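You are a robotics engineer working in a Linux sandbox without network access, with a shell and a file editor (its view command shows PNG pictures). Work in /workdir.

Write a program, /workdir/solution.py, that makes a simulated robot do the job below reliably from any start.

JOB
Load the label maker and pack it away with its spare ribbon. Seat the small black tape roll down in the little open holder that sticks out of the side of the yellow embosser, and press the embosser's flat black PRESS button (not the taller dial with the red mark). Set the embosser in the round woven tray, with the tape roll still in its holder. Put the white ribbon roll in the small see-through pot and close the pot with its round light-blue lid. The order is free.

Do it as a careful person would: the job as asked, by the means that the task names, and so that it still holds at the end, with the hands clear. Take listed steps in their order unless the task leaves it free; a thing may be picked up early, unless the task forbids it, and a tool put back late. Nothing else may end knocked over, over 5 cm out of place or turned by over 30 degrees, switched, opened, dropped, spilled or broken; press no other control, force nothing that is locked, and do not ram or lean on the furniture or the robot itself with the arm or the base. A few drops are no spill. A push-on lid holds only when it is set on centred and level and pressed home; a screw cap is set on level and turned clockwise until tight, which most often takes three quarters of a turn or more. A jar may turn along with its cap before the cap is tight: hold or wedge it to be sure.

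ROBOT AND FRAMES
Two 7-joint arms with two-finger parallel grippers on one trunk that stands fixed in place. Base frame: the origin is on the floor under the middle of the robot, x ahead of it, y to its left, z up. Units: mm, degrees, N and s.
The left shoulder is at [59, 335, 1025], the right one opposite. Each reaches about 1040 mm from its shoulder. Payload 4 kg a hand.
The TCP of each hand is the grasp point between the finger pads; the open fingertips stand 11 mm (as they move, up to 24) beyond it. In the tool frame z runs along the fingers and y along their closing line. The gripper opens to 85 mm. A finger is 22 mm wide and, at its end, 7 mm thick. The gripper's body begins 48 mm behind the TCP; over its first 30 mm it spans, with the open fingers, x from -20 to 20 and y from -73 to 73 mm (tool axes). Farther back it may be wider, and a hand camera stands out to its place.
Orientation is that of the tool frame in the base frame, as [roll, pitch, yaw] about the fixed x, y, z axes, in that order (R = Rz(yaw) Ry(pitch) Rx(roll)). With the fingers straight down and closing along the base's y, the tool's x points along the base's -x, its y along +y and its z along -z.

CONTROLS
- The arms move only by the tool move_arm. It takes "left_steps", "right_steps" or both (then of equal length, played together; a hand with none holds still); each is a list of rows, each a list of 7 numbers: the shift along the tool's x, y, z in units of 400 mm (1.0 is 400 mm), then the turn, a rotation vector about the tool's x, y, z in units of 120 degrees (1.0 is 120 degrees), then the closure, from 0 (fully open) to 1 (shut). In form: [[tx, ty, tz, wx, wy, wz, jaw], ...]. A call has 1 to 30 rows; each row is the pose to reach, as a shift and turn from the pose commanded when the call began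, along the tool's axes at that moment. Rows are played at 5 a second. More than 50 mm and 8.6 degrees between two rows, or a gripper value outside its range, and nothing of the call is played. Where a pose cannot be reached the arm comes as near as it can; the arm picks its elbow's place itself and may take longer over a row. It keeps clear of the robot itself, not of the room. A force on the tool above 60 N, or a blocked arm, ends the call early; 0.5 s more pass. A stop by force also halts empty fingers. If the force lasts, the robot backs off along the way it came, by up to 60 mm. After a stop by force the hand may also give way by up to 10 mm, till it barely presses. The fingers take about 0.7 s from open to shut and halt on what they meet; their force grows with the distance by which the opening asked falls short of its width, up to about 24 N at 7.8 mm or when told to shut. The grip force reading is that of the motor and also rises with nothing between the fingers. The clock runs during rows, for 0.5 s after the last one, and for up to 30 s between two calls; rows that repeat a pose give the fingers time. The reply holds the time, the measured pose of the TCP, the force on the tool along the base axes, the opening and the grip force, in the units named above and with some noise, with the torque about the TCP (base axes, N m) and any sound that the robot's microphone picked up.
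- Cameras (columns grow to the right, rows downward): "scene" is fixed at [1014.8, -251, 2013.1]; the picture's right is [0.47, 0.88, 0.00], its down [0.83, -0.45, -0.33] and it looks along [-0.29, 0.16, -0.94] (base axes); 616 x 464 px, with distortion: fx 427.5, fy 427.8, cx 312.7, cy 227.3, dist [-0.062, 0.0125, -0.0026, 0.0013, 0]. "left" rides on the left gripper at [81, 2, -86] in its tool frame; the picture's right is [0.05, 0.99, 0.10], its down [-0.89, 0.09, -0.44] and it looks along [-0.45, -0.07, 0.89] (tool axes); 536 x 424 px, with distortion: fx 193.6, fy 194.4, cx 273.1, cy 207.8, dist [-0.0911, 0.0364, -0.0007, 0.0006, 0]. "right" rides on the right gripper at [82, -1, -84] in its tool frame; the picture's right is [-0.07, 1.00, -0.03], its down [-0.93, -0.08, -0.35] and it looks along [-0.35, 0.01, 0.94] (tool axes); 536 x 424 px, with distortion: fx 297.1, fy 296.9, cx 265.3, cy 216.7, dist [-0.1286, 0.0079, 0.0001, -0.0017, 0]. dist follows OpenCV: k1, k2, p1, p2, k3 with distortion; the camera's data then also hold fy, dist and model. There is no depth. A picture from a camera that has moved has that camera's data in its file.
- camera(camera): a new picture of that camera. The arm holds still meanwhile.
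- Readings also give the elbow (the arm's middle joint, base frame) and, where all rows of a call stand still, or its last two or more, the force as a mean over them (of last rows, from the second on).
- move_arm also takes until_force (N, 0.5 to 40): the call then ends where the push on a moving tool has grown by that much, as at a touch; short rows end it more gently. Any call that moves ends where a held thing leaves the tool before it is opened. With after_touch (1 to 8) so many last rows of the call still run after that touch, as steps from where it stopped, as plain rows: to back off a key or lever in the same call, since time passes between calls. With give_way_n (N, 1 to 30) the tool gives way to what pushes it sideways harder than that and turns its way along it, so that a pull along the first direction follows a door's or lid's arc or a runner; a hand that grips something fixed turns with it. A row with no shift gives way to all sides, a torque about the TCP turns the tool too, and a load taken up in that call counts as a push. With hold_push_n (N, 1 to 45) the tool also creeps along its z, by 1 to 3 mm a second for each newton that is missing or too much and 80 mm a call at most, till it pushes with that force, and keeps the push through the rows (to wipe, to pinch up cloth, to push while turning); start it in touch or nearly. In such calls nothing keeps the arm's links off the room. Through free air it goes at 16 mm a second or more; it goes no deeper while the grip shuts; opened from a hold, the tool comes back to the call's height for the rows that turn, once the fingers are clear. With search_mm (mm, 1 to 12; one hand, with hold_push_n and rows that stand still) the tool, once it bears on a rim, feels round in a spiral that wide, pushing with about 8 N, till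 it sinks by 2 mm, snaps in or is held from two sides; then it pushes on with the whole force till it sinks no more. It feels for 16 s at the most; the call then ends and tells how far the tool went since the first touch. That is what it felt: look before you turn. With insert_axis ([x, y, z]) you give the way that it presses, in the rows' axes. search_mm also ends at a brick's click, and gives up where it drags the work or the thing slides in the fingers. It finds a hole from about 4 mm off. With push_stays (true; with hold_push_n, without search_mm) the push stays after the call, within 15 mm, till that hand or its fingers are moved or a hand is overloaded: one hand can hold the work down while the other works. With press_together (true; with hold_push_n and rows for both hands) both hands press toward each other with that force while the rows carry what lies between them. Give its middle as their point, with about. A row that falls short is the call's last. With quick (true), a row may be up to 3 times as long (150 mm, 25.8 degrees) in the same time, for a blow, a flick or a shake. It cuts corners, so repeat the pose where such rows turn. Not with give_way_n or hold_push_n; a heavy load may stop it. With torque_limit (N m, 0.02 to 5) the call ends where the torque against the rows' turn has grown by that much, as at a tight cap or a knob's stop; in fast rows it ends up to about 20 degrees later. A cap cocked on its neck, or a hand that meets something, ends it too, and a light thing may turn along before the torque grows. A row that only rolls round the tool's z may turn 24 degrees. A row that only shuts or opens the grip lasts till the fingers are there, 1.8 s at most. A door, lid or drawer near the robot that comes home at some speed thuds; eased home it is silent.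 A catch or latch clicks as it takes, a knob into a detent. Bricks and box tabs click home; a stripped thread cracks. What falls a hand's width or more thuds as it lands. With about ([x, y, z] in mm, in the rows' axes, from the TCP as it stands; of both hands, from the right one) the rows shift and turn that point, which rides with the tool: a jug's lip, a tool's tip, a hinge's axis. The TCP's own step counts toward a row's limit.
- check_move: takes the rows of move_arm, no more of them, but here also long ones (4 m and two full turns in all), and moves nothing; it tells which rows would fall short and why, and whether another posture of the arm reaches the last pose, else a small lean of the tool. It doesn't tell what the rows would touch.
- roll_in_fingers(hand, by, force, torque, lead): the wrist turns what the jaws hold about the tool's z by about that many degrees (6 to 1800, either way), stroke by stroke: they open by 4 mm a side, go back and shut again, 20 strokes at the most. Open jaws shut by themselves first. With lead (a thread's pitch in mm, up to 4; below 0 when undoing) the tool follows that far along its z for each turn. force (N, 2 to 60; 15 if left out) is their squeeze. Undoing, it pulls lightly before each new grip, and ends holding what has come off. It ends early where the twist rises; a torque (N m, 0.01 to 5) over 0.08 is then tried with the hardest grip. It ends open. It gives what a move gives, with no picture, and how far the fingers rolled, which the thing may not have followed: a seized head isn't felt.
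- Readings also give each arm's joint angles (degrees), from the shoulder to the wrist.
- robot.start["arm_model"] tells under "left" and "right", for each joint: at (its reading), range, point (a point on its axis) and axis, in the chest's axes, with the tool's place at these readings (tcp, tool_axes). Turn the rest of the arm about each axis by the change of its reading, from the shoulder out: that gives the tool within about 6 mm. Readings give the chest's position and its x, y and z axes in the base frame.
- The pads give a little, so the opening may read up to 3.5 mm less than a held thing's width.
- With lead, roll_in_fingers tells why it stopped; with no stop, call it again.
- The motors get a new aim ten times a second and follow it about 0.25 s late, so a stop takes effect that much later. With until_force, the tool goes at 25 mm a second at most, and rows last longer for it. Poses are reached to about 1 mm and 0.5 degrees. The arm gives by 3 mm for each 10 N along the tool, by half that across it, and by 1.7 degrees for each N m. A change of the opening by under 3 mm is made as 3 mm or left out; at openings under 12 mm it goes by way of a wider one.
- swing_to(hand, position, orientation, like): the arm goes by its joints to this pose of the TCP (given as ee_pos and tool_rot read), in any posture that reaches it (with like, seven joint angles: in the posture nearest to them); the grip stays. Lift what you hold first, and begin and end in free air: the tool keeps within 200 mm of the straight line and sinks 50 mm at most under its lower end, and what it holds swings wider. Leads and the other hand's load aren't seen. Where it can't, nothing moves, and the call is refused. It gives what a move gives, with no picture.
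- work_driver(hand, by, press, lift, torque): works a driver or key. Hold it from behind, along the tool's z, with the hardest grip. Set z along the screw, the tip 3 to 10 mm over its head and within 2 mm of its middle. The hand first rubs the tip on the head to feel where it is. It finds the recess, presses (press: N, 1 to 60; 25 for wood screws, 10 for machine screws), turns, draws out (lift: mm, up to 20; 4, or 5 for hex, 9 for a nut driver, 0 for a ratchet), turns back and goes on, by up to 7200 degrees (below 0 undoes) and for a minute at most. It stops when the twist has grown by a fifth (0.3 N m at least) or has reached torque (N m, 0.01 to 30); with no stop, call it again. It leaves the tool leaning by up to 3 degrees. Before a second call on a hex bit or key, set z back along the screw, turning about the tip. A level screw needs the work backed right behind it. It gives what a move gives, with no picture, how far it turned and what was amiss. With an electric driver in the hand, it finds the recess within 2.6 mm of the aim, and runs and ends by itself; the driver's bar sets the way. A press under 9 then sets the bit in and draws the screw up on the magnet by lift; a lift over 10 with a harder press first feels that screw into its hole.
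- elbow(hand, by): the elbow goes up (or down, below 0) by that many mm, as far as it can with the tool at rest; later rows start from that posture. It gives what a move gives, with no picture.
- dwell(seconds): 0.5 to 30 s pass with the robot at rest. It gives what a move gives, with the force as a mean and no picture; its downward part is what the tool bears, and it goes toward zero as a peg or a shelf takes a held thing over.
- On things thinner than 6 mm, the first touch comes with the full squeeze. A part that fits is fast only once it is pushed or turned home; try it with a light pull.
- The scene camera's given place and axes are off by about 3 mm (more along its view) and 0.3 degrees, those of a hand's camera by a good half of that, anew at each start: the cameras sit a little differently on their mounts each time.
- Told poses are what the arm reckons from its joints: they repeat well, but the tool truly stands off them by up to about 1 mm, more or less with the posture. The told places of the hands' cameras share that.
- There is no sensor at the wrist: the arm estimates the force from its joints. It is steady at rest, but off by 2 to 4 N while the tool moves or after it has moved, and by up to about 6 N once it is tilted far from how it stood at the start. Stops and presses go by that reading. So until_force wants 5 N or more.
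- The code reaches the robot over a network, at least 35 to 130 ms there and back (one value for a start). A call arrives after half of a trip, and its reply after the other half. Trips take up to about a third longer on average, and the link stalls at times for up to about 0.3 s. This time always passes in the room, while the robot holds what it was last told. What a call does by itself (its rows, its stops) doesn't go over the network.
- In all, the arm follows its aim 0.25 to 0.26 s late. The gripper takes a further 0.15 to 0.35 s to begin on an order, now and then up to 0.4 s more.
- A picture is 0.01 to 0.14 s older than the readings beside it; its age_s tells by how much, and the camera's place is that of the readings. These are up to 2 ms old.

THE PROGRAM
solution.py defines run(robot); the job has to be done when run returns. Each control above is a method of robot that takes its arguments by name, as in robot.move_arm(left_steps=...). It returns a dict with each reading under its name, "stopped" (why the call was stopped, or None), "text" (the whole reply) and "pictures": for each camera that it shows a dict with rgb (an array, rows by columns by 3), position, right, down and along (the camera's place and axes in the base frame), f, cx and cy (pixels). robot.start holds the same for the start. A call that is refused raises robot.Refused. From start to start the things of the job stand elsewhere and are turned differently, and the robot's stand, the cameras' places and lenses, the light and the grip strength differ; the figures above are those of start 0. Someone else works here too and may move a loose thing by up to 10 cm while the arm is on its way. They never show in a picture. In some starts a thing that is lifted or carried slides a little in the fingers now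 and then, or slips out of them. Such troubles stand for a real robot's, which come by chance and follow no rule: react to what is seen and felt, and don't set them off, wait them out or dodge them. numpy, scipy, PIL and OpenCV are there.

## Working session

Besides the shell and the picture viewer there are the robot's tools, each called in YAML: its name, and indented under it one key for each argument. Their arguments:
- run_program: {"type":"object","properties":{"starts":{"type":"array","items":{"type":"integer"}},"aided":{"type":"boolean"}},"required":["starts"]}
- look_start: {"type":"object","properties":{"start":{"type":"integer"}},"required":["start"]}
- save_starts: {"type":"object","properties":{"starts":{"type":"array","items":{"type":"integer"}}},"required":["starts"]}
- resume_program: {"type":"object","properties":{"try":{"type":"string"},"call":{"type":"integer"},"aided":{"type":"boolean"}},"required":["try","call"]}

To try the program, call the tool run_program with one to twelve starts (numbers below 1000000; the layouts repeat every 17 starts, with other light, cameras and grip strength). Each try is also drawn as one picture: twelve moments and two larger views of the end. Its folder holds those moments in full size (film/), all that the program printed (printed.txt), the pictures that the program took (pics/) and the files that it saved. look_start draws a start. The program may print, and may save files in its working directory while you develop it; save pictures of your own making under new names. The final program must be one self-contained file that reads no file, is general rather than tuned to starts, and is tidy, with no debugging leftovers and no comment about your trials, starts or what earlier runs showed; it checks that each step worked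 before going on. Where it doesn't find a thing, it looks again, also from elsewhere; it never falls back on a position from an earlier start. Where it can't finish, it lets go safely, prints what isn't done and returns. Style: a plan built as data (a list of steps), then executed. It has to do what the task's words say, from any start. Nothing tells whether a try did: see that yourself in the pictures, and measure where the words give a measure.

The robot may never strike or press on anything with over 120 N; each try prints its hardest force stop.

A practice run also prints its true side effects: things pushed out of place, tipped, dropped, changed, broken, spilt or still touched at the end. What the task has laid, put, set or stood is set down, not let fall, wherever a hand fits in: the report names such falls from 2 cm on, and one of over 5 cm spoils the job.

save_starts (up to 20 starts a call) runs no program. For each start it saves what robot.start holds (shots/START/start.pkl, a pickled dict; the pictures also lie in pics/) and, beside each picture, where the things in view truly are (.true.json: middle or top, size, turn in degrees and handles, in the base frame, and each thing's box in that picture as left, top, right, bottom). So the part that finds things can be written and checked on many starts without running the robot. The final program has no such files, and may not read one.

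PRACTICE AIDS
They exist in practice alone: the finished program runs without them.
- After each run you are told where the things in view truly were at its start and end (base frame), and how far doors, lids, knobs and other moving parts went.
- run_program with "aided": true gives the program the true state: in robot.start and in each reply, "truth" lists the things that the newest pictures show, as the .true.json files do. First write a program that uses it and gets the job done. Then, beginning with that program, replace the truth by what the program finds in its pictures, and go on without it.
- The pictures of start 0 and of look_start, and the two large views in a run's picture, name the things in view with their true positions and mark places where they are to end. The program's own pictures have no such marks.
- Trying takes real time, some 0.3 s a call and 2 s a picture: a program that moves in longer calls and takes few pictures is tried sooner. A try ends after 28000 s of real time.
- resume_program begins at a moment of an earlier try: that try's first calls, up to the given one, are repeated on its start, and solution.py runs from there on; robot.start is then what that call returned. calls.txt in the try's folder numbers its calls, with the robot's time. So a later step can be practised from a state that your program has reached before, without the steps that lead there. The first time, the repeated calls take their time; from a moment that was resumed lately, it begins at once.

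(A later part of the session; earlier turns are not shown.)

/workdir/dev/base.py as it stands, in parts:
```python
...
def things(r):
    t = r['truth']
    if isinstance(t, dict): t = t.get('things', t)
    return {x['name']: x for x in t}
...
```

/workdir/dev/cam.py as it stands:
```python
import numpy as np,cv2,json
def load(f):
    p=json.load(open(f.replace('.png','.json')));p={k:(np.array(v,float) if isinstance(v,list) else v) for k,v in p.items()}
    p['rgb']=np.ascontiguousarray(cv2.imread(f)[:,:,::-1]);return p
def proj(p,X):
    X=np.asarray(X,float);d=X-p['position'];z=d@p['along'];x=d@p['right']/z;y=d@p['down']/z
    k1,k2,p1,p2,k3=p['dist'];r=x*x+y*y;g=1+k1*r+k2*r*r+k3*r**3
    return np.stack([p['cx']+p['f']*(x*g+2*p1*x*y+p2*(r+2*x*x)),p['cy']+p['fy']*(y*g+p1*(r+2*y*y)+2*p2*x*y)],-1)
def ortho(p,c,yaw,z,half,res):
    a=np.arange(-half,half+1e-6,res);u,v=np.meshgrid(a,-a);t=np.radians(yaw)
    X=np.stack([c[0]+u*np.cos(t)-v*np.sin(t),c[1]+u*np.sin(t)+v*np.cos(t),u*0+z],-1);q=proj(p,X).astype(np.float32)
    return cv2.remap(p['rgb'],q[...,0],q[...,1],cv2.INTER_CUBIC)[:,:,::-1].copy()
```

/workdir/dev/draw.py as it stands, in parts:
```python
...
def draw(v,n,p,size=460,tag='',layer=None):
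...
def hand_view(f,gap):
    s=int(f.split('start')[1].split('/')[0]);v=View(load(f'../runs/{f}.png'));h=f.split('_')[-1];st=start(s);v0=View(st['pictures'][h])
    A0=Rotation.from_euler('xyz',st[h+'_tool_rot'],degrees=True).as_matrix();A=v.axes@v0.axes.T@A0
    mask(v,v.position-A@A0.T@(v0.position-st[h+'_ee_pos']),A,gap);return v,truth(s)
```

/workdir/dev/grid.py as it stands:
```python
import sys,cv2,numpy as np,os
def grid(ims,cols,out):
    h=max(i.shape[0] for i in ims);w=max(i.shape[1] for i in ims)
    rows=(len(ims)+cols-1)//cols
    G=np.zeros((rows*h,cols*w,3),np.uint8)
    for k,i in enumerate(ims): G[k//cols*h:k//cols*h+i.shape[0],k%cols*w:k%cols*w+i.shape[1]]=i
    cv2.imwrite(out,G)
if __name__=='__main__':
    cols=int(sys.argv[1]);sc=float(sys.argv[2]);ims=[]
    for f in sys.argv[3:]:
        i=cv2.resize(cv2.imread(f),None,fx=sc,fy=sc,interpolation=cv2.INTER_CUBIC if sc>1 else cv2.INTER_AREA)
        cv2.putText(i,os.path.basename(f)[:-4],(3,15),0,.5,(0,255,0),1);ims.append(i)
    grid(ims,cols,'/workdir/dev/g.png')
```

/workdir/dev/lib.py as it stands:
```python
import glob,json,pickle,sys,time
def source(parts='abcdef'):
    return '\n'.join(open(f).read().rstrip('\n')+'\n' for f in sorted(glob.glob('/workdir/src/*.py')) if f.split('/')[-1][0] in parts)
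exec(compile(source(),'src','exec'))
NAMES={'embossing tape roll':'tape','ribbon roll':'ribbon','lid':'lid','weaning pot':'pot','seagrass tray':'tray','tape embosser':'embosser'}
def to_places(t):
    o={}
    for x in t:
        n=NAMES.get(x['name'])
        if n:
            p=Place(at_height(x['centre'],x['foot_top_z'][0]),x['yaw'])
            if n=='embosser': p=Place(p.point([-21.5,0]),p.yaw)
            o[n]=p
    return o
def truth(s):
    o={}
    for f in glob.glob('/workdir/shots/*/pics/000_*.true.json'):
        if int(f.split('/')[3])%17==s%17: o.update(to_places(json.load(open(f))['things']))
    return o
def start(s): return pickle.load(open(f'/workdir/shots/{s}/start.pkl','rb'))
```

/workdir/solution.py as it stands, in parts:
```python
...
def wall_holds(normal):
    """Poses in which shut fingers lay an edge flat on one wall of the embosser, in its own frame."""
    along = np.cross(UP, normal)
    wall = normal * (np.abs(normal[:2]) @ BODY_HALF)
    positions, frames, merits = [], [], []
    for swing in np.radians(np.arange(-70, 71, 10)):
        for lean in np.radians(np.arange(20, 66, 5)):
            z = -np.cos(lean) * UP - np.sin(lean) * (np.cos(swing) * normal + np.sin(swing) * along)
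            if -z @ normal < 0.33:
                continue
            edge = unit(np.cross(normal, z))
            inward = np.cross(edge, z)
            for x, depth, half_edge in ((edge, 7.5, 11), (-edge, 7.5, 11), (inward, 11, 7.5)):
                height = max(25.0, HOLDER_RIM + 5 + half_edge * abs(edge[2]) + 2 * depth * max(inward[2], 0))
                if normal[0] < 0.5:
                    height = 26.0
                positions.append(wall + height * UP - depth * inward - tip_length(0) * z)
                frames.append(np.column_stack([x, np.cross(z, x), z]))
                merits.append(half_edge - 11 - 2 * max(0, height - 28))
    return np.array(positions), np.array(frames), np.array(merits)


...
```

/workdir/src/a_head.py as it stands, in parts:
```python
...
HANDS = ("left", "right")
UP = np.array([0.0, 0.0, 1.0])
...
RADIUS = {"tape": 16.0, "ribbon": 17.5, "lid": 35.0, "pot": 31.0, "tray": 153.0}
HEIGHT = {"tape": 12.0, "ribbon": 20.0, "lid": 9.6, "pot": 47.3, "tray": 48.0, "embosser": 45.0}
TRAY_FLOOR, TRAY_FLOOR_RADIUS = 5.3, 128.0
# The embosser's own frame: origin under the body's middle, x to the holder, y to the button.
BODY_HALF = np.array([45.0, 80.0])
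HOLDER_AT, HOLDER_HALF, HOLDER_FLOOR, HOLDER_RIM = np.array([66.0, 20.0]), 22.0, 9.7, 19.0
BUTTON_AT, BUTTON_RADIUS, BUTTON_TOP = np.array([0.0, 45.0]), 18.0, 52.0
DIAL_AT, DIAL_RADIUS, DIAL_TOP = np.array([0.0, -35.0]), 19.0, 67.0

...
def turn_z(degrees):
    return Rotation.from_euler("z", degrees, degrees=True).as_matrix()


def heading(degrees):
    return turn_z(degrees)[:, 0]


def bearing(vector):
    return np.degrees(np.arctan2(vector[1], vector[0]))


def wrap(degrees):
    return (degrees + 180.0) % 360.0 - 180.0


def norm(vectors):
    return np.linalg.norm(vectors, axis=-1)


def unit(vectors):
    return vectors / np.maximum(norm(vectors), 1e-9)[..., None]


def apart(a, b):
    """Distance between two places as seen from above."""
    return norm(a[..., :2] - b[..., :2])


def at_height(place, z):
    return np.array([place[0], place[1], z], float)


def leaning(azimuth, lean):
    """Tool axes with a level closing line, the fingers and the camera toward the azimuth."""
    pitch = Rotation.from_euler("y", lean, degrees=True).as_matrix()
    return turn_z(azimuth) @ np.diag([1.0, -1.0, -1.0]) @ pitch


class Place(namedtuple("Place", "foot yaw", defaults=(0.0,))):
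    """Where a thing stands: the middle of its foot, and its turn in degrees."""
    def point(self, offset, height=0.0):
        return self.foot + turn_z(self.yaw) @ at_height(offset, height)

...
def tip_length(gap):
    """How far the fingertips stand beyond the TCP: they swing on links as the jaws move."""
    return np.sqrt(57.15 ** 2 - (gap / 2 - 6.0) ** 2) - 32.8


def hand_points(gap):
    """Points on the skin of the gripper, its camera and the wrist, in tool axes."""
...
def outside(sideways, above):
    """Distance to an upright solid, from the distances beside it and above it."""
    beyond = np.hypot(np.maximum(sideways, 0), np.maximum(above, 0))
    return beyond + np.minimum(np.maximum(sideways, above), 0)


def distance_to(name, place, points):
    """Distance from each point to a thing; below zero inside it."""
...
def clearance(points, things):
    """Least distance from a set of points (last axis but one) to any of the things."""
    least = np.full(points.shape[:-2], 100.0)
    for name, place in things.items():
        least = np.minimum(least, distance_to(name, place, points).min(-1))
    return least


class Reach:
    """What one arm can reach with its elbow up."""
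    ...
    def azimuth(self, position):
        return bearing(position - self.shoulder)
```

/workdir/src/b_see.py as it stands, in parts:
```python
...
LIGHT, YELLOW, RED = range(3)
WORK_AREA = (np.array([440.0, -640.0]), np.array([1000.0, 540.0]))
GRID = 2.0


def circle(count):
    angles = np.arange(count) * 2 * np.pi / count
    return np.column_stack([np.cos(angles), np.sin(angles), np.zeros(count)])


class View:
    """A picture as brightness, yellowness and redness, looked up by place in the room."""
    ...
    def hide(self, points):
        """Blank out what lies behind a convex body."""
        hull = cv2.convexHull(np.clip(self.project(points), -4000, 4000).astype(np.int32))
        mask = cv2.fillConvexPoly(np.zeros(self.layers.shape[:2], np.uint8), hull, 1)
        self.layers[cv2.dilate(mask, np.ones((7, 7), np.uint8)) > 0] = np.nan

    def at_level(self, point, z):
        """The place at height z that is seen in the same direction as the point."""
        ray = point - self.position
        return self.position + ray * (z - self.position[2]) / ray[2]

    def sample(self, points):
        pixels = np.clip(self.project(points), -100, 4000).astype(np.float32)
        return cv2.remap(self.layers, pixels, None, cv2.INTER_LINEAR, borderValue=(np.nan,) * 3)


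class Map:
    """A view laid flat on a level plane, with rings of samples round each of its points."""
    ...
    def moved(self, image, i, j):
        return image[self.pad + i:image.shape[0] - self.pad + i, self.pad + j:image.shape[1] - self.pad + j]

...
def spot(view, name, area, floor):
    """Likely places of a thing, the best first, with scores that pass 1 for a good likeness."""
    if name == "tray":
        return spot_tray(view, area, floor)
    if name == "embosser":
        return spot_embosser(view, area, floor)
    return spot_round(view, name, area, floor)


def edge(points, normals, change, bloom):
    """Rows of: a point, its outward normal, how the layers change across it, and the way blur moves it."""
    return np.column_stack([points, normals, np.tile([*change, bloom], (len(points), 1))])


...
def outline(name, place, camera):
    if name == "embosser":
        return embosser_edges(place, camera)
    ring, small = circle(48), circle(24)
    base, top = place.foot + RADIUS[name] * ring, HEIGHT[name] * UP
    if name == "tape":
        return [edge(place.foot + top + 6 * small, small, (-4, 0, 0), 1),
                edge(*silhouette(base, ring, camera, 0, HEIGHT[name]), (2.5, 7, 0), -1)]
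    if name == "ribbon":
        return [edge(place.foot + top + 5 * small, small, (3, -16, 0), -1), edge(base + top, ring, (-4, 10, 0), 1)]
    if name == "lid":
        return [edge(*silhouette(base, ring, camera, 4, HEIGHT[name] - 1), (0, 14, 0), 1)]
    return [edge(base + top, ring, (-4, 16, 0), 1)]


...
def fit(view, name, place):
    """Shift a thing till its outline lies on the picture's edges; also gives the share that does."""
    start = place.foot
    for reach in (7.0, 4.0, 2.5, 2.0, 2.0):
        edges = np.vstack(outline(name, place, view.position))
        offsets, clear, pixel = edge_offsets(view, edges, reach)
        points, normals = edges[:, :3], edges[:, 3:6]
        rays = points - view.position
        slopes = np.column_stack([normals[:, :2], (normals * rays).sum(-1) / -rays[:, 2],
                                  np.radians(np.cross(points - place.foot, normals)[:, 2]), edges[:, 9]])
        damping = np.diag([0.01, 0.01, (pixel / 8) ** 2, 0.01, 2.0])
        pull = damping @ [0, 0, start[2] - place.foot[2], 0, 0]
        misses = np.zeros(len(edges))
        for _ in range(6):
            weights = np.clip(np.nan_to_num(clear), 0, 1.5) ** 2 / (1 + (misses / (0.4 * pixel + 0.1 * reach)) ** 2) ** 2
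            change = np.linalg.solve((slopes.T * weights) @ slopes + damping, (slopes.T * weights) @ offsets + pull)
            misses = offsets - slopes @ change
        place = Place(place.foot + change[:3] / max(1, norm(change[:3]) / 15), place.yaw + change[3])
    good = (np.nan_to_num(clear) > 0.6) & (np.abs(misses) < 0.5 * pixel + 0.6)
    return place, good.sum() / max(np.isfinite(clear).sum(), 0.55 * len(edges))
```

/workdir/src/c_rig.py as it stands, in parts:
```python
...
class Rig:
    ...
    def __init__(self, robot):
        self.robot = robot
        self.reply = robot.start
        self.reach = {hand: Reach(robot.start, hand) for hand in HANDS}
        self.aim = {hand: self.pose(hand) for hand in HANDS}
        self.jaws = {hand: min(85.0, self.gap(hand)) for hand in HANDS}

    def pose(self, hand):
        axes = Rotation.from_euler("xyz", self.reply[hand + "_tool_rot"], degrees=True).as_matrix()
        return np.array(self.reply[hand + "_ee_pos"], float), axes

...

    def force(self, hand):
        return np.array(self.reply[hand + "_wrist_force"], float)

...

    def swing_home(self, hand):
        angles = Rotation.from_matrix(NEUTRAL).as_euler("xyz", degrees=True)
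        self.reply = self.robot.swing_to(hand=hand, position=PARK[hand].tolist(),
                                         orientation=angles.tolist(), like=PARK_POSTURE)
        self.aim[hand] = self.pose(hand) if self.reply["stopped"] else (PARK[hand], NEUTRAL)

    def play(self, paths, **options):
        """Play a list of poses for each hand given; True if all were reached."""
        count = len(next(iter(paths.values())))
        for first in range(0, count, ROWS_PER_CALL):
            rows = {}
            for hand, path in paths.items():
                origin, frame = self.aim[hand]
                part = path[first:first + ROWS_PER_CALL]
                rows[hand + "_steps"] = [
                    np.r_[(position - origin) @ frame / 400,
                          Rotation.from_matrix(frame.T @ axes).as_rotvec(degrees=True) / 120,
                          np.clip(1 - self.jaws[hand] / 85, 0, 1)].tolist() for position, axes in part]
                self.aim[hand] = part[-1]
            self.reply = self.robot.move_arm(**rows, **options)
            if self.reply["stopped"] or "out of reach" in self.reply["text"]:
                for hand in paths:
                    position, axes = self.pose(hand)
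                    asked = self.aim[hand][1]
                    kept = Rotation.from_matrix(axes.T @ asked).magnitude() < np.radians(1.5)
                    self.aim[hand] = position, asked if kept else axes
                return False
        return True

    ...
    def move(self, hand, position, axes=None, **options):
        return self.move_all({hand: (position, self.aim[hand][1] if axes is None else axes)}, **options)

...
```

View /workdir/dev/g.png

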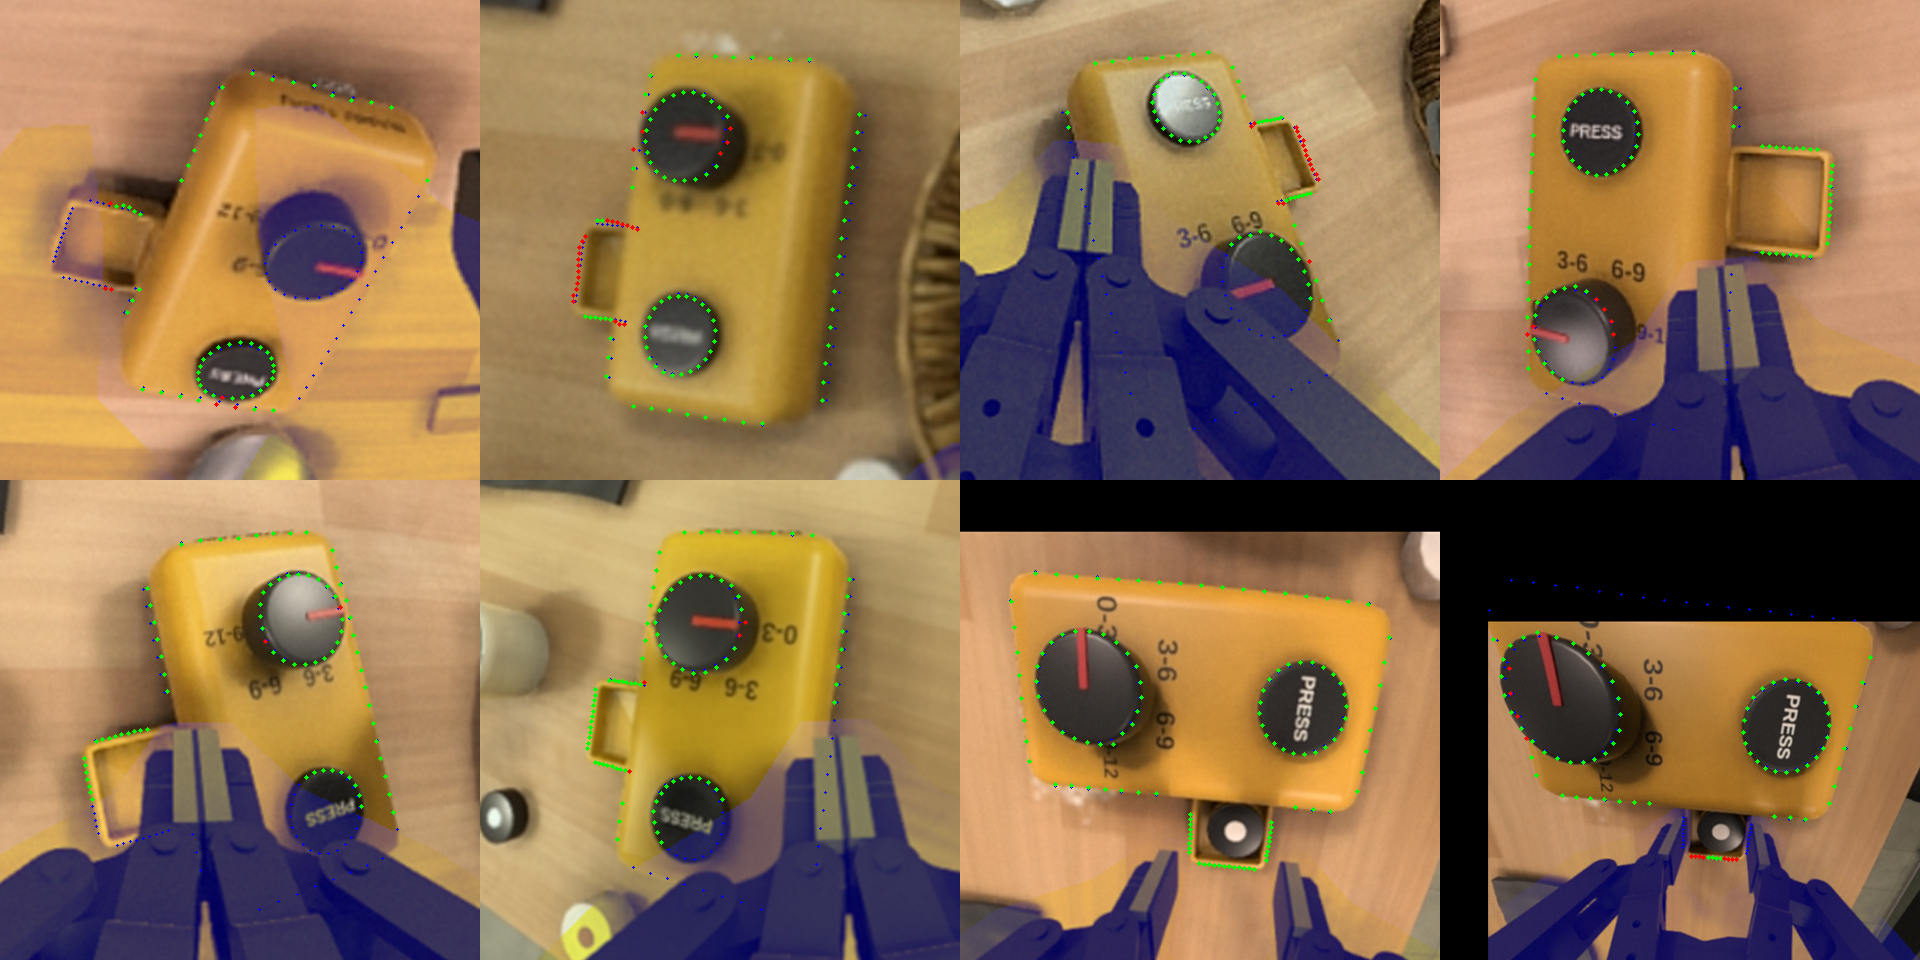

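```bash
cd /workdir && python - <<'E'
s=open('src/a_head.py').read()
s=s.replace("BODY_HALF = np.array([45.0, 80.0])","BODY_HALF, BODY_ROUNDING = np.array([45.0, 80.0]), 10.0").replace("22.0, 9.7, 19.0","22.3, 9.7, 19.0").replace("18.0, 52.0","17.2, 52.0").replace("19.0, 67.0","19.0, 65.3")
open('src/a_head.py','w').write(s)
E
cd dev && python - <<'E'
from draw import *
np.set_printoptions(suppress=True,precision=0,linewidth=200)
R=np.arange(126,172,2.);print(R)
V=[hand_view(f,g) for f,g in [('005_start0/pics/029_left',0),('005_start0/pics/030_right',0),('004_start14/pics/069_right',85),('006_start14/pics/049_left',49)]]
V+=[(View(start(s)['pictures']['scene']),truth(s)) for s in (39,13,51,8)]
for v,T in V:
    c=T['tray'].foot
    if v.position[2]>1500: c=c+(fit(v,'ribbon',spot(v,'ribbon',WORK_AREA,c[2])[0][0])[0].foot-T['ribbon'].foot)*[1,1,0]
    P=c+46*UP+circle(200)[:,None]*R[:,None]
    L=np.nanmedian(v.sample(P),0);print('L',100*(L[:,0]-L[-1,0]));print('Y',100*L[:,1], [(p.foot-c,round(s,2)) for p,s in spot(v,'tray',(c[:2]-110,c[:2]+110),c[2])][:1])
grid([draw(v,'tray',T['tray'],size=480) for v,T in V[:4]],4,'g.png')
E
```

```text
[126. 128. 130. 132. 134. 136. 138. 140. 142. 144. 146. 148. 150. 152. 154. 156. 158. 160. 162. 164. 166. 168. 170.]
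L [-65. -55. -58. -52. -49. -39. -34. -37. -32. -34. -36. -24.  -0.  16.  19.  11.  -2.  -2.   1.   2.   1.   1.   0.]
Y [28. 28. 28. 29. 29. 28. 28. 28. 27. 27. 28. 26. 22. 20. 18. 17. 17. 17. 17. 17. 17. 17. 17.] [(array([-8.,  4.,  0.]), 0.77)]
L [-86. -78. -73. -65. -62. -55. -53. -48. -46. -42. -48. -36. -25. -15.  -2.   5.   1.  -2.   2.   4.   7.   7.   0.]
Y [31. 32. 33. 33. 33. 32. 32. 31. 30. 30. 28. 28. 27. 26. 22. 12.  9.  9. 13. 15. 15. 15. 15.] [(array([-4.,  8.,  0.]), 1.07)]
L [-89. -86. -80. -75. -68. -65. -63. -59. -53. -46. -44. -46. -37. -15.  -7.  -3.  -3.  -2.  -2.  -2.  -1.  -0.   0.]
Y [33. 34. 35. 35. 36. 35. 35. 35. 32. 31. 30. 30. 29. 25. 23. 22. 21. 21. 21. 21. 20. 21. 21.] [(array([0., 0., 0.]), 1.09)]
L [-27. -28. -33. -35. -31. -36. -23. -23. -16. -16. -84. -19.  24.  -4.  -3.  -3.  -0.   1.   0.   0.   0.   0.   0.]
Y [27. 29. 28. 28. 29. 33. 34. 38. 36. 33. 38. 30. 25. 28. 24. 23. 24. 24. 24. 24. 24. 24. 24.] [(array([8., 4., 0.]), 0.56)]
L [-36. -37. -35. -34. -33. -32. -27. -25. -29. -30. -20.  -4.   2.   2. -10. -16. -15.  -8.  -5.  -0.   0.   2.   0.]
Y [33. 34. 34. 35. 36. 36. 35. 35. 38. 39. 38. 31. 29. 27. 26. 24. 24. 23. 23. 23. 23. 23. 23.] [(array([ 0., 16.,  0.]), 1.27)]
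L [-50. -49. -48. -46. -41. -38. -36. -35. -39. -41. -26.  -5.   2.  -5. -13. -12.  -8.  -8.  -7.  -7.  -5.  -3.   0.]
Y [26. 27. 28. 28. 29. 29. 29. 30. 31. 34. 30. 25. 23. 22. 21. 19. 18. 18. 18. 18. 17. 17. 17.] [(array([4., 0., 0.]), 0.89)]
L [-47. -49. -48. -46. -43. -41. -41. -40. -42. -38. -27. -11.  -4.  -5. -10. -13. -12. -11.  -9.  -7.  -5.  -3.   0.]
Y [30. 31. 32. 33. 34. 35. 36. 38. 39. 39. 35. 30. 26. 26. 25. 23. 22. 22. 21. 21. 21. 21. 21.] [(array([ 4., -4.,  0.]), 1.14)]
L [-56. -57. -58. -56. -52. -50. -50. -50. -53. -54. -46. -24. -10. -11. -18. -18. -16. -13. -12. -10.  -7.  -3.   0.]
Y [25. 25. 26. 28. 28. 29. 30. 32. 33. 35. 33. 27. 22. 22. 22. 21. 20. 20. 20. 20. 20. 20. 20.] [(array([4., 0., 0.]), 1.24)]
```

View /workdir/dev/g.png

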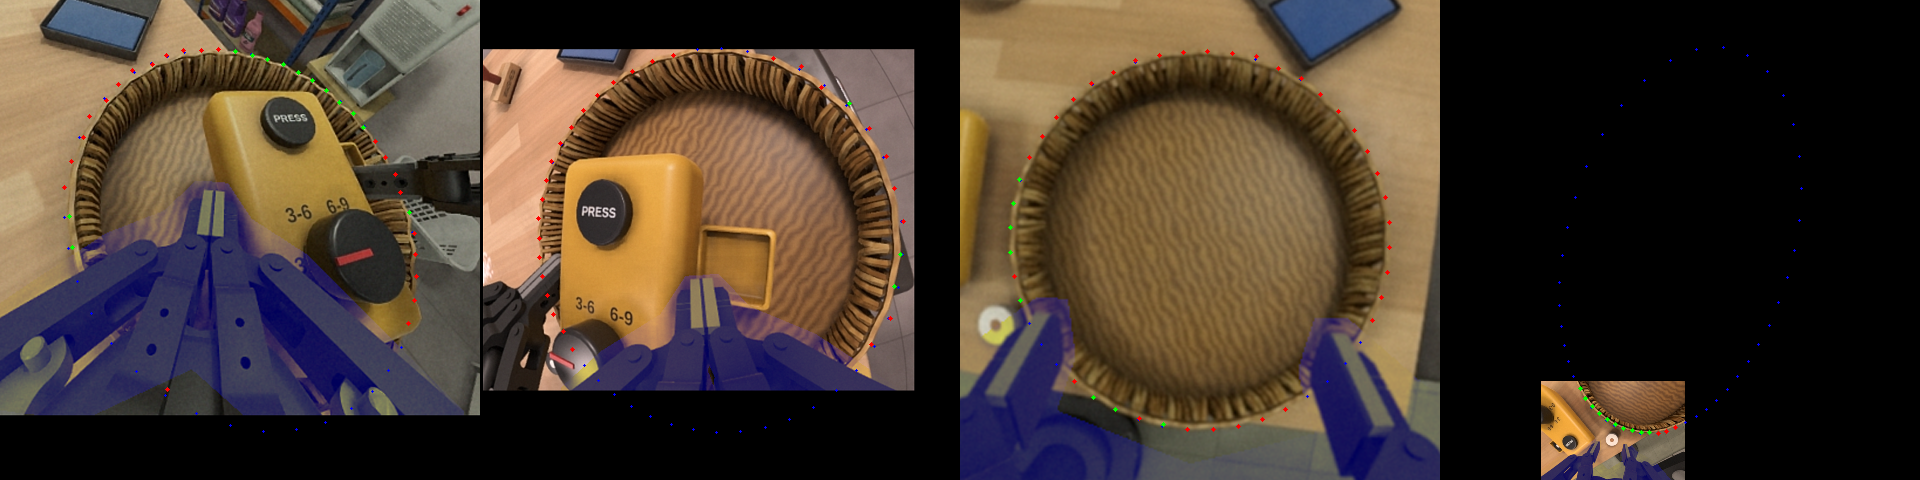

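```bash
cd /workdir && python - <<'E'
s=open('src/a_head.py').read()
s=s.replace("TRAY_FLOOR, TRAY_FLOOR_RADIUS = 5.3, 128.0\n","TRAY_FLOOR, TRAY_FLOOR_RADIUS = 5.3, 128.0\nPOT_FLOOR, LID_SEAT = 4.0, 43.0\n")
s=s.replace('''    if name == "embosser":
        return np.min([
            outside((np.abs(flat) - BODY_HALF).max(-1), z - HEIGHT[name]),
            outside((np.abs(flat - HOLDER_AT) - HOLDER_HALF).max(-1), z - HOLDER_RIM),
            outside(norm(flat - BUTTON_AT) - BUTTON_RADIUS, z - BUTTON_TOP),
            outside(norm(flat - DIAL_AT) - DIAL_RADIUS, z - DIAL_TOP)], axis=0)
''','''    if name == "embosser":
        holder = outside((np.abs(flat - HOLDER_AT) - HOLDER_HALF).max(-1), z - HOLDER_RIM)
        return np.minimum(holder, distance_to("body", place, points))
    if name == "body":
        return np.min([outside((np.abs(flat) - BODY_HALF).max(-1), z - HEIGHT["embosser"]),
                       outside(norm(flat - BUTTON_AT) - BUTTON_RADIUS, z - BUTTON_TOP) - 3,
                       outside(norm(flat - DIAL_AT) - DIAL_RADIUS, z - DIAL_TOP) - 5], axis=0)
''')
open('src/a_head.py','w').write(s)

s=open('src/b_see.py').read()
s=s.replace('''    ring, small = circle(48), circle(24)
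''','''    if name == "tray":
        return [edge(place.foot + (HEIGHT[name] - 2) * UP + (RADIUS[name] - 5) * circle(96), circle(96), (3, -8, 0), 0)]
    ring, small = circle(48), circle(24)
''')
s=s.replace("(np.abs(misses) < 0.5 * pixel + 0.6)","(np.abs(misses) < 0.5 * pixel + 0.4 + apart(points, place.foot) / 100)")
s=s.replace("(0.4 * pixel + 0.1 * reach)","(0.4 * pixel + 0.25 * reach)")
s+='''

def sightings(view, name, area, floor):
    """Places in an area where a thing seems to stand at that height, each with its likeness."""
    found = []
    for rough, score in spot(view, name, area, floor):
        if score > 0.2:
            place, share = fit(view, name, rough)
            top = view.at_level(place.foot + HEIGHT[name] * UP, floor + HEIGHT[name])
            found.append((Place(at_height(top, floor), wrap(place.yaw)), min(score, 1.5) * share ** 2))
    if name == "pot":
        lids = [lid for lid, likeness in sightings(view, "lid", area, floor) if likeness > 0.8]
        tops = [view.at_level(lid.foot + HEIGHT["lid"] * UP, floor + HEIGHT[name]) for lid in lids]
        found = [item for item in found if all(apart(item[0].foot, top) > 30 for top in tops)]
    return [item for item in found if item[1] > LEAST_LIKENESS[name]]


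def around(point, reach):
    return point[:2] - reach, point[:2] + reach


class BareCounter:
    """How much bare wood lies round each point of the work area."""

    def __init__(self, view, floor, places):
        flat = Map(view, WORK_AREA, floor, margin=0, grid=4.0)
        wood = np.nanmedian(view.sample(np.array([place.foot + 50 * circle(24) for place in places])), axis=(0, 1))
        light, yellow = (np.nan_to_num(flat.layers[..., layer] - wood[layer], nan=1.0) for layer in (LIGHT, YELLOW))
        rough = ndimage.morphological_gradient(ndimage.gaussian_filter(light, 0.6), 3)
        bare = (np.abs(light) < 0.3) & (np.abs(yellow) < 0.07) & (rough < 0.13)
        self.points = flat.points
        self.room = flat.moved(ndimage.distance_transform_edt(bare), 0, 0) * flat.grid
        self.grid = flat.grid

    def at(self, points):
        cells = (points[..., :2] - self.points[0, 0, :2]) / self.grid
        return ndimage.map_coordinates(self.room, np.moveaxis(cells, -1, 0), order=1)
'''
s=s.replace("GRID = 2.0\n",'GRID = 2.0\nLEAST_LIKENESS = {"tray": 0.15, "embosser": 0.2, "lid": 0.45, "pot": 0.25, "tape": 0.15, "ribbon": 0.4}\n')
open('src/b_see.py','w').write(s)

s=open('src/c_rig.py').read()
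s=s.replace('''        self.jaws = {hand: min(85.0, self.gap(hand)) for hand in HANDS}
''','''        self.jaws = {hand: min(85.0, self.gap(hand)) for hand in HANDS}
        self.mount = {hand: (robot.start["pictures"][hand]["position"] - position) @ axes
                      for hand, (position, axes) in self.aim.items()}
        self.heard = ""
''')
a=s.index('    def force(');b=s.index('    def swing_home')
s=s[:a]+'''    def give(self, hand):
        """How far a load has pushed the tool off its aim."""
        return self.pose(hand)[0] - self.aim[hand][0]

    def view(self, camera):
        """A new picture; that of a hand has the hand itself blanked out."""
        view = View(self.robot.camera(camera=camera)["pictures"][camera])
        if camera in HANDS:
            position, axes = self.pose(camera)
            gap = np.clip(self.gap(camera), 0, 85)
            skin, tip = hand_points(gap), tip_length(gap)
            for side in (-1, 1):
                for low, high in ((tip - 31, tip), (tip - 49, tip - 29), (-70, tip - 43)):
                    part = (side * skin[:, 1] >= 0) & (skin[:, 2] >= low) & (skin[:, 2] <= high)
                    view.hide(position + skin[part] @ axes.T)
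        return view

'''+s[b:]
s=s.replace('''            self.reply = self.robot.move_arm(**rows, **options)
''','''            self.reply = self.robot.move_arm(**rows, **options)
            self.heard += "".join(line for line in self.reply["text"].splitlines() if line.startswith("heard"))
''')
s+='''
    def lower(self, hand, position, step=4.0, force=6.0):
        """Feel the way down to a position; gives how far above it a touch, felt twice, ended that."""
        short = np.inf
        while not self.move(hand, position, step=step, until_force=force):
            before, short = short, self.aim[hand][0][2] - position[2]
            if before - short < 1.5:
                return short
        return 0.0
'''
open('src/c_rig.py','w').write(s)
E
cat > src/d_plan.py <<'E'


# ---------------------------------------------------------------- choosing poses

LEANS = np.arange(3, 49, 3)
LEAN_AXES = np.array([leaning(0, lean) for lean in LEANS])
HOVER = 68.0
GRIP_HEIGHT = {"tape": 4.0, "ribbon": 10.0, "lid": 2.0}
OPENING = {"tape": 46.0, "ribbon": 49.0, "lid": 84.0}
RELEASE = {"tape": 40.0, "ribbon": 39.0, "lid": 82.0}
GOES_TO = {"tape": "embosser", "ribbon": "pot", "lid": "pot"}
PRESS_OFFSET = np.array([10.0, 0.0, -tip_length(0)])
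CARRY_LIFT, TURN_LIFT = 66.0, 14.0
STAND_OFF = 7.0

Grasp = namedtuple("Grasp", "cost hand lean axes")
Carry = namedtuple("Carry", "cost goal holds lift")


def strain(margin, room):
    """What a pose costs for lying near the arm's limits or near other things."""
    return np.maximum(0.5 * np.maximum(25 - margin, 0) + 5 * np.maximum(-margin, 0),
                      np.maximum(12 - room, 0) + 5 * np.maximum(2 - room, 0))


def without(things, *names):
    return {name: place for name, place in things.items() if name not in names}


def grip_offset(name, lean):
    """From a thing's foot to the TCP that holds it, in tool axes; the fingers' lowest corner sets the height."""
    behind = 9.0 if name == "ribbon" else np.clip(2 / np.tan(np.radians(lean)), 4, 11)
    corner = np.array([-behind, 0.0, GRIP_HEIGHT[name]])
    return corner @ leaning(0, lean) + [11.0, 0.0, -tip_length(2 * RADIUS[name] - 1)]


def destination(name, things):
    """Where the foot of a small thing is to end."""
    if name == "tape":
        return things["embosser"].point(HOLDER_AT, HOLDER_FLOOR)
    return things["pot"].foot + (POT_FLOOR if name == "ribbon" else LID_SEAT) * UP


def best_by_lean(reach, point, offsets, azimuths, gap, others, extra=0.0):
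    """For each lean, the least cost of working at a point, and the tool axes that have it."""
    axes = np.array([turn_z(azimuth) for azimuth in azimuths]) @ LEAN_AXES[:, None]
    position = point + np.einsum("laij,lj->lai", axes, offsets)
    margin = np.minimum(reach.margin(position, axes), reach.margin(position + 50 * UP, axes) + 15)
    room = clearance(position[:, :, None] + hand_points(gap) @ axes.swapaxes(-1, -2), others)
    costs = strain(margin, room) + 0.04 * np.abs(wrap(azimuths - reach.azimuth(point))) + extra
    return costs.min(1), axes[np.arange(len(LEANS)), costs.argmin(1)]


def any_azimuth(reach, point):
    return reach.azimuth(point) + np.arange(-100, 101, 10)


def pick_options(reach, name, things, bare):
    foot = things[name].foot
    azimuths = any_azimuth(reach, foot)
    across = np.array([heading(azimuth + 90) for azimuth in azimuths])
    spots = np.outer([-1, 1], OPENING[name] / 2 + np.array([8, 22])).ravel()
    clutter = 0.4 * np.maximum(12 - bare.at(foot + spots[:, None, None] * across), 0).sum(0)
    offsets = [grip_offset(name, lean) for lean in LEANS]
    others = {other: place for other, place in without(things, name).items() if apart(place.foot, foot) > 20}
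    return best_by_lean(reach, foot, offsets, azimuths, OPENING[name], others, clutter - clutter.min())


def put_options(reach, name, things):
    foot = destination(name, things)
    offsets = [grip_offset(name, lean) for lean in LEANS]
    others = without(things, name, GOES_TO[name])
    if name != "tape":
        foot = things["pot"].foot + (LID_SEAT - GRIP_HEIGHT[name]) * UP
        return best_by_lean(reach, foot, offsets, any_azimuth(reach, foot), RELEASE[name], others)
    skews = np.tile([-14, -7, 0, 7, 14], 2)
    azimuths = things["embosser"].yaw + np.repeat([0, 180], 5) + skews
    others["body"] = things["embosser"]
    return best_by_lean(reach, foot + 5 * UP, offsets, azimuths, RELEASE[name], others, 0.1 * np.abs(skews))


def cheapest(options):
    """The best grasp, given each hand's costs and tool axes by lean."""
    return min((Grasp(cost + lean, hand, lean, frame) for hand, (costs, frames) in options.items()
                for cost, lean, frame in zip(costs, LEANS, frames)), key=lambda grasp: grasp.cost)


def plan_grasp(reaches, name, things, bare):
    """A hand and a lean that serve both where the thing is and where it goes, so that it stays level."""
    options = {}
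    for hand, reach in reaches.items():
        costs, frames = pick_options(reach, name, things, bare)
        options[hand] = costs + put_options(reach, name, things)[0], frames
    return cheapest(options)


def plan_press(reaches, point, others):
    offsets = np.tile(PRESS_OFFSET, (len(LEANS), 1))
    return cheapest({hand: best_by_lean(reach, point, offsets, any_azimuth(reach, point), 0.0, others)
                     for hand, reach in reaches.items()})


def wall_holds(normal):
    """Poses in which shut fingers lay an edge flat on one wall of the embosser, in its own frame."""
    along = np.cross(UP, normal)
    wall = normal * (np.abs(normal[:2]) @ BODY_HALF)
    positions, frames, costs = [], [], []
    for outward in np.radians(np.arange(12, 55, 6)):
        for sideways in np.radians(np.arange(-60, 61, 5)):
            z = -np.sin(outward) * normal - np.cos(outward) * (np.cos(sideways) * UP + np.sin(sideways) * along)
            edge_line = unit(np.cross(normal, z))
            inward = np.cross(edge_line, z)
            for x, depth, half_edge in ((edge_line, 7.5, 11), (-edge_line, 7.5, 11), (inward, 11, 7.5)):
                drop = half_edge * abs(edge_line[2]) + 2 * depth * inward[2]
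                height = max(26.0, drop + (HOLDER_RIM + 3 if normal[0] > 0.5 else 10))
                positions.append(wall + height * UP - depth * inward - tip_length(0) * z)
                frames.append(np.column_stack([x, np.cross(z, x), z]))
                costs.append(11 - half_edge + 1.5 * max(0, height - 28) + 4 * max(0, height - 35))
    positions, frames, skin = np.array(positions), np.array(frames), hand_points(0.0)
    points = positions[:, None] + skin @ frames.transpose(0, 2, 1)
    own_room = clearance(points[:, skin[:, 2] < tip_length(0) - 20], {"embosser": Place(np.zeros(3))})
    own_side = (points @ normal).min(-1)
    return positions, frames, points, costs + 5 * np.maximum(3 - own_room, 0) + 2 * np.maximum(16 - own_side, 0)


def footprint(embosser, height=0.0):
    corners = [(x, y) for x in (-1, 0, 1) for y in np.linspace(-1, 1, 7)]
    points = np.vstack([corners * (BODY_HALF - 3), HOLDER_AT + np.array(corners) * HOLDER_HALF])
    return np.array([embosser.point(point, height) for point in points])


def in_tray(things):
    return apart(footprint(things["embosser"]), things["tray"].foot).max() < TRAY_FLOOR_RADIUS + 10


def best_carry(reaches, things, walls, goals, lift):
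    """The best of the goals, with the two opposite walls and the hold on each that get the embosser there."""
    source, others = things["embosser"], without(things, "embosser")

    def rate(reach, place, positions, frames, points):
        turn = turn_z(place.yaw)
        position, axes = place.foot + positions @ turn.T, turn @ frames
        margin = np.minimum(reach.margin(position, axes), reach.margin(position + lift * UP, axes))
        near = {name: other for name, other in others.items() if apart(other.foot, place.foot) < 200 + RADIUS[name]}
        return strain(margin, clearance(place.foot + points @ turn.T, near))

    best = Carry(np.inf, None, None, lift)
    for quarter in walls:
        if heading(source.yaw + quarter)[1] < 0.3:
            continue
        choices = {}
        for hand, side in zip(HANDS, (quarter, (quarter + 180) % 360)):
            positions, frames, points, costs = walls[side]
            shape = positions, frames, points + STAND_OFF * heading(side)
            at_source = rate(reaches[hand], source, *shape)
            keep = np.argsort(costs + at_source)[:70]
            choices[hand] = [part[keep] for part in shape], costs[keep], at_source[keep], heading(side)
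        least = sum((costs + at_source).min() for _, costs, at_source, _ in choices.values())
        for goal, total in sorted(goals, key=lambda item: item[1]):
            if heading(goal.yaw + quarter)[1] < 0.2 or total + least >= best.cost:
                continue
            holds = {}
            for hand, (shape, costs, at_source, normal) in choices.items():
                costs = costs + np.maximum(at_source, rate(reaches[hand], goal, *shape))
                total += costs.min() + 0.02 * abs(wrap(goal.yaw - source.yaw))
                holds[hand] = shape[0][costs.argmin()], shape[1][costs.argmin()], normal
            if total < best.cost:
                best = Carry(total, goal, holds, lift)
    return best


def tray_goals(reaches, things, bare):
    """Places for the embosser in the tray, each with the cost of seating the tape roll there."""
    tray = things["tray"].foot
    reach = min(reaches.values(), key=lambda arm: apart(arm.shoulder, tray))
    fetch = LEANS + (pick_options(reach, "tape", without(things, "embosser"), bare)[0] if "tape" in things else 0)
    goals = []
    for yaw in range(-180, 180, 10):
        for toward in (90, 140, 180, 225, 270):
            goal = Place(tray + TRAY_FLOOR * UP + 20 * heading(toward) - turn_z(yaw) @ [6.0, 3.0, 0.0], yaw)
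            seat = fetch + put_options(reach, "tape", {"embosser": goal, "tray": things["tray"]})[0]
            goals.append((goal, 0.6 * min(seat.min() - fetch.min(), 90)))
    return goals


def plan_carry(reaches, things, bare):
    """The way into the tray; where that is awkward, a turn on the counter that makes it easy."""
    source = things["embosser"]
    walls = {quarter: wall_holds(heading(quarter)) for quarter in (0, 90, 180, 270)}
    goals = tray_goals(reaches, things, bare)
    best = best_carry(reaches, things, walls, goals, TURN_LIFT if in_tray(things) else CARRY_LIFT)
    if best.cost < 45 or in_tray(things):
        return best
    nearer = np.clip(things["tray"].foot[0] - source.foot[0], -60, 40)
    away = 40 * np.sign(source.foot[1] - things["tray"].foot[1])
    for turn in (-70, -50, -30, 30, 50, 70):
        stops = [Place(source.foot + [x, y, 0], wrap(source.yaw + turn)) for x in (0, nearer) for y in (0, away)]
        rooms = [clearance(footprint(stop, 8.0), without(things, "embosser")) for stop in stops]
        stops = [(stop, 0.1 * max(60 - room, 0)) for stop, room in zip(stops, rooms) if room > 10]
        first = best_carry(reaches, things, walls, stops, 2 * TURN_LIFT)
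        if first.cost + 10 < best.cost:
            second = best_carry(reaches, {**things, "embosser": first.goal}, walls, goals, CARRY_LIFT)
            cost = max(first.cost, second.cost) + 0.2 * min(first.cost, second.cost) + 5
            if cost < best.cost:
                best = first._replace(cost=cost)
    return best
E
cd dev && cat > t3.py <<'E'
from lib import *
from grid import grid
ims=[]
for s in (list(map(int,sys.argv[1:])) or range(17)):
  st=start(s);T=truth(s);R={h:Reach(st,h) for h in HANDS};z0=T['tray'].foot[2]
  bare=BareCounter(View(st['pictures']['scene']),z0,[T[n] for n in ('tape','ribbon','lid','pot')]);ims.append(np.repeat(np.clip(bare.room*4+50*(bare.room>0),0,255).astype(np.uint8)[...,None],3,2))
  for it in range(3):
    t=time.time()
    sc,goal,holds,lift=plan_carry(R,T,bare);e=T['embosser']
    o=f"{s} {time.time()-t:.1f}s c{sc:.0f} yaw {e.yaw:.0f}>{goal.yaw:.0f} L{lift:.0f}"
    for h,(p,A,n) in holds.items():
        o+=f" | n{bearing(n):.0f} lean {np.degrees(np.arccos(-A[2,2])):.0f} out {np.degrees(np.arcsin(-A[:,2]@n)):.0f} {'B' if abs(A[:,0]@n)>.01 else 'A'} h {(p+24*A[:,2])[2]:.0f}"
        for pl in (e,goal):
            Z=turn_z(pl.yaw);P=pl.foot+Z@p
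            o+=f" m {R[h].margin(P,Z@A):.0f}/{R[h].margin(P+lift*UP,Z@A):.0f} c {clearance(P+7*Z@n+hand_points(0)@(Z@A).T,{k:v for k,v in T.items() if k!='embosser'}):.0f}"
    print(o);T['embosser']=goal
    if in_tray(T): break
  o='     '
  for n in GOES_TO:
    g=plan_grasp(R,n,T,bare);c,A=put_options(R[g.hand],n,T);k=list(LEANS).index(g.lean)
    o+=f"{n}: {g.hand} lean {g.lean} cost {g.cost-g.lean:.0f} (put {c[k]:.0f}) az {bearing(g.axes[:,0]):.0f}>{bearing(A[k][:,0]):.0f}; ";T[n]=Place(destination(n,T))
  print(o)
grid(ims,6,'g.png')
E
python t3.py
```

```text
0 1.9s c24 yaw -105>-90 L66 | n180 lean 52 out 30 A h 23 m 50/59 c 100 m 16/2 c 2 | n0 lean 27 out 18 A h 28 m 66/43 c 70 m 94/71 c 27
     tape: right lean 3 cost 14 (put 13) az 2>-83; ribbon: left lean 18 cost 1 (put 1) az -55>-5; lid: left lean 18 cost 3 (put 2) az -48>-5; 
1 1.9s c30 yaw -5>0 L66 | n90 lean 46 out 24 A h 24 m 27/39 c 68 m 36/32 c 7 | n-90 lean 19 out 12 A h 25 m 46/23 c 11 m 51/27 c 3
     tape: right lean 18 cost 10 (put 8) az 38>0; ribbon: left lean 3 cost 0 (put 0) az -32>1; lid: left lean 3 cost 2 (put 0) az -64>1; 
2 1.9s c12 yaw -97>-100 L66 | n180 lean 42 out 24 A h 24 m 33/48 c 6 m 34/15 c 10 | n0 lean 21 out 18 A h 26 m 65/40 c 33 m 93/74 c 27
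     tape: right lean 3 cost 6 (put 5) az 20>80; ribbon: left lean 6 cost 1 (put 1) az -33>-19; lid: left lean 6 cost 2 (put 0) az 34>-19; 
3 1.8s c15 yaw -82>-100 L66 | n180 lean 38 out 24 A h 23 m 44/61 c 61 m 58/38 c 13 | n0 lean 42 out 24 A h 31 m 53/41 c 12 m 23/38 c 17
     tape: right lean 33 cost 11 (put 8) az 31>80; ribbon: left lean 3 cost 1 (put 0) az 6>3; lid: left lean 3 cost 2 (put 0) az -41>3; 
4 1.8s c15 yaw -89>-90 L66 | n180 lean 38 out 24 A h 23 m 46/64 c 12 m 43/24 c 10 | n0 lean 27 out 18 A h 28 m 57/34 c 7 m 86/98 c 27
     tape: right lean 3 cost 9 (put 9) az 1>-90; ribbon: left lean 9 cost 1 (put 0) az -38>-19; lid: left lean 9 cost 0 (put 0) az -16>-19; 
5 1.9s c13 yaw 100>100 L66 | n0 lean 38 out 24 A h 30 m 29/48 c 24 m 56/35 c 20 | n180 lean 30 out 18 A h 24 m 64/41 c 38 m 86/99 c 19
     tape: right lean 21 cost 12 (put 10) az 42>-80; ribbon: left lean 6 cost 1 (put 1) az -31>-8; lid: left lean 6 cost 0 (put 0) az 5>-8; 
6 1.8s c14 yaw 88>90 L66 | n0 lean 35 out 18 A h 30 m 39/58 c 100 m 52/30 c 26 | n180 lean 21 out 18 A h 24 m 54/29 c 7 m 89/70 c 21
     tape: right lean 3 cost 8 (put 6) az 0>-90; ribbon: left lean 3 cost 2 (put 0) az -58>-5; lid: left lean 3 cost 0 (put 0) az -19>-5; 
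7 1.8s c23 yaw 100>100 L66 | n0 lean 35 out 18 A h 30 m 44/63 c 75 m 49/28 c 16 | n180 lean 27 out 18 A h 24 m 31/9 c 1 m 97/80 c 28
     tape: right lean 9 cost 8 (put 5) az 23>-80; ribbon: left lean 3 cost 1 (put 0) az -9>-13; lid: left lean 3 cost 1 (put 0) az -20>-13; 
8 2.0s c21 yaw -28>-20 L66 | n90 lean 50 out 24 A h 24 m 49/59 c 92 m 33/18 c 3 | n-90 lean 12 out 12 A h 24 m 91/70 c 12 m 63/41 c 7
     tape: right lean 6 cost 8 (put 6) az -20>-20; ribbon: left lean 12 cost 6 (put 0) az -45>-10; lid: left lean 3 cost 0 (put 0) az -21>-10; 
9 1.9s c11 yaw -103>-100 L66 | n180 lean 46 out 24 A h 24 m 33/46 c 47 m 32/16 c 7 | n0 lean 21 out 18 A h 26 m 61/37 c 22 m 91/69 c 27
     tape: right lean 6 cost 7 (put 5) az 1>80; ribbon: left lean 18 cost 1 (put 0) az -14>-15; lid: left lean 18 cost 0 (put 0) az -10>-15; 
10 1.9s c25 yaw -88>-110 L66 | n180 lean 46 out 24 A h 24 m 22/34 c 47 m 25/9 c 7 | n0 lean 35 out 18 A h 30 m 59/38 c 100 m 30/49 c 19
     tape: right lean 6 cost 12 (put 12) az 39>56; ribbon: left lean 3 cost 0 (put 0) az -29>-11; lid: left lean 3 cost 0 (put 0) az 2>-11; 
11 1.8s c24 yaw -95>-100 L66 | n180 lean 50 out 24 A h 24 m 9/22 c 11 m 28/14 c 4 | n0 lean 27 out 18 A h 28 m 59/37 c 11 m 85/87 c 25
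     tape: right lean 24 cost 17 (put 16) az 34>73; ribbon: left lean 15 cost 2 (put 0) az -51>-17; lid: left lean 15 cost 0 (put 0) az -15>-17; 
12 3.4s c45 yaw -174>-144 L28 | n-90 lean 28 out 12 A h 25 m 31/22 c 16 m 72/71 c 25 | n90 lean 60 out 30 A h 24 m 47/48 c 3 m 49/45 c -2
12 2.1s c39 yaw -144>-110 L66 | n180 lean 57 out 18 A h 25 m 31/20 c 12 m 17/6 c 2 | n0 lean 19 out 18 A h 25 m 78/61 c 73 m 53/28 c 26
     tape: right lean 3 cost 18 (put 16) az -7>56; ribbon: left lean 21 cost 2 (put 0) az -77>-16; lid: left lean 21 cost 0 (put 0) az -16>-16; 
13 2.0s c9 yaw 97>120 L66 | n0 lean 36 out 36 A h 26 m 91/76 c 34 m 51/31 c 11 | n180 lean 30 out 18 A h 24 m 50/69 c 41 m 77/55 c 23
     tape: right lean 3 cost 7 (put 5) az -16>-60; ribbon: left lean 6 cost 3 (put 3) az -39>1; lid: left lean 6 cost 2 (put 1) az -38>1; 
14 1.9s c14 yaw 94>100 L66 | n0 lean 35 out 18 A h 30 m 26/46 c 100 m 48/27 c 24 | n180 lean 19 out 18 A h 24 m 47/23 c 7 m 50/26 c 25
     tape: right lean 12 cost 9 (put 7) az 26>-80; ribbon: left lean 6 cost 1 (put 0) az -59>-7; lid: left lean 3 cost 0 (put 0) az -3>-7; 
15 1.9s c22 yaw -86>-100 L66 | n180 lean 42 out 24 A h 24 m 31/47 c 42 m 30/12 c 10 | n0 lean 35 out 18 A h 30 m 64/44 c 28 m 45/63 c 22
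     tape: right lean 27 cost 17 (put 13) az 45>73; ribbon: left lean 9 cost 1 (put 0) az -36>-27; lid: left lean 3 cost 1 (put 0) az -25>-27; 
16 1.8s c16 yaw -85>-100 L66 | n180 lean 38 out 24 A h 23 m 60/61 c 90 m 38/18 c 13 | n0 lean 46 out 24 A h 31 m 41/42 c 85 m 29/39 c 15
     tape: right lean 3 cost 7 (put 5) az 23>80; ribbon: left lean 3 cost 2 (put 0) az -28>-17; lid: left lean 3 cost 3 (put 0) az 63>-17; 
```

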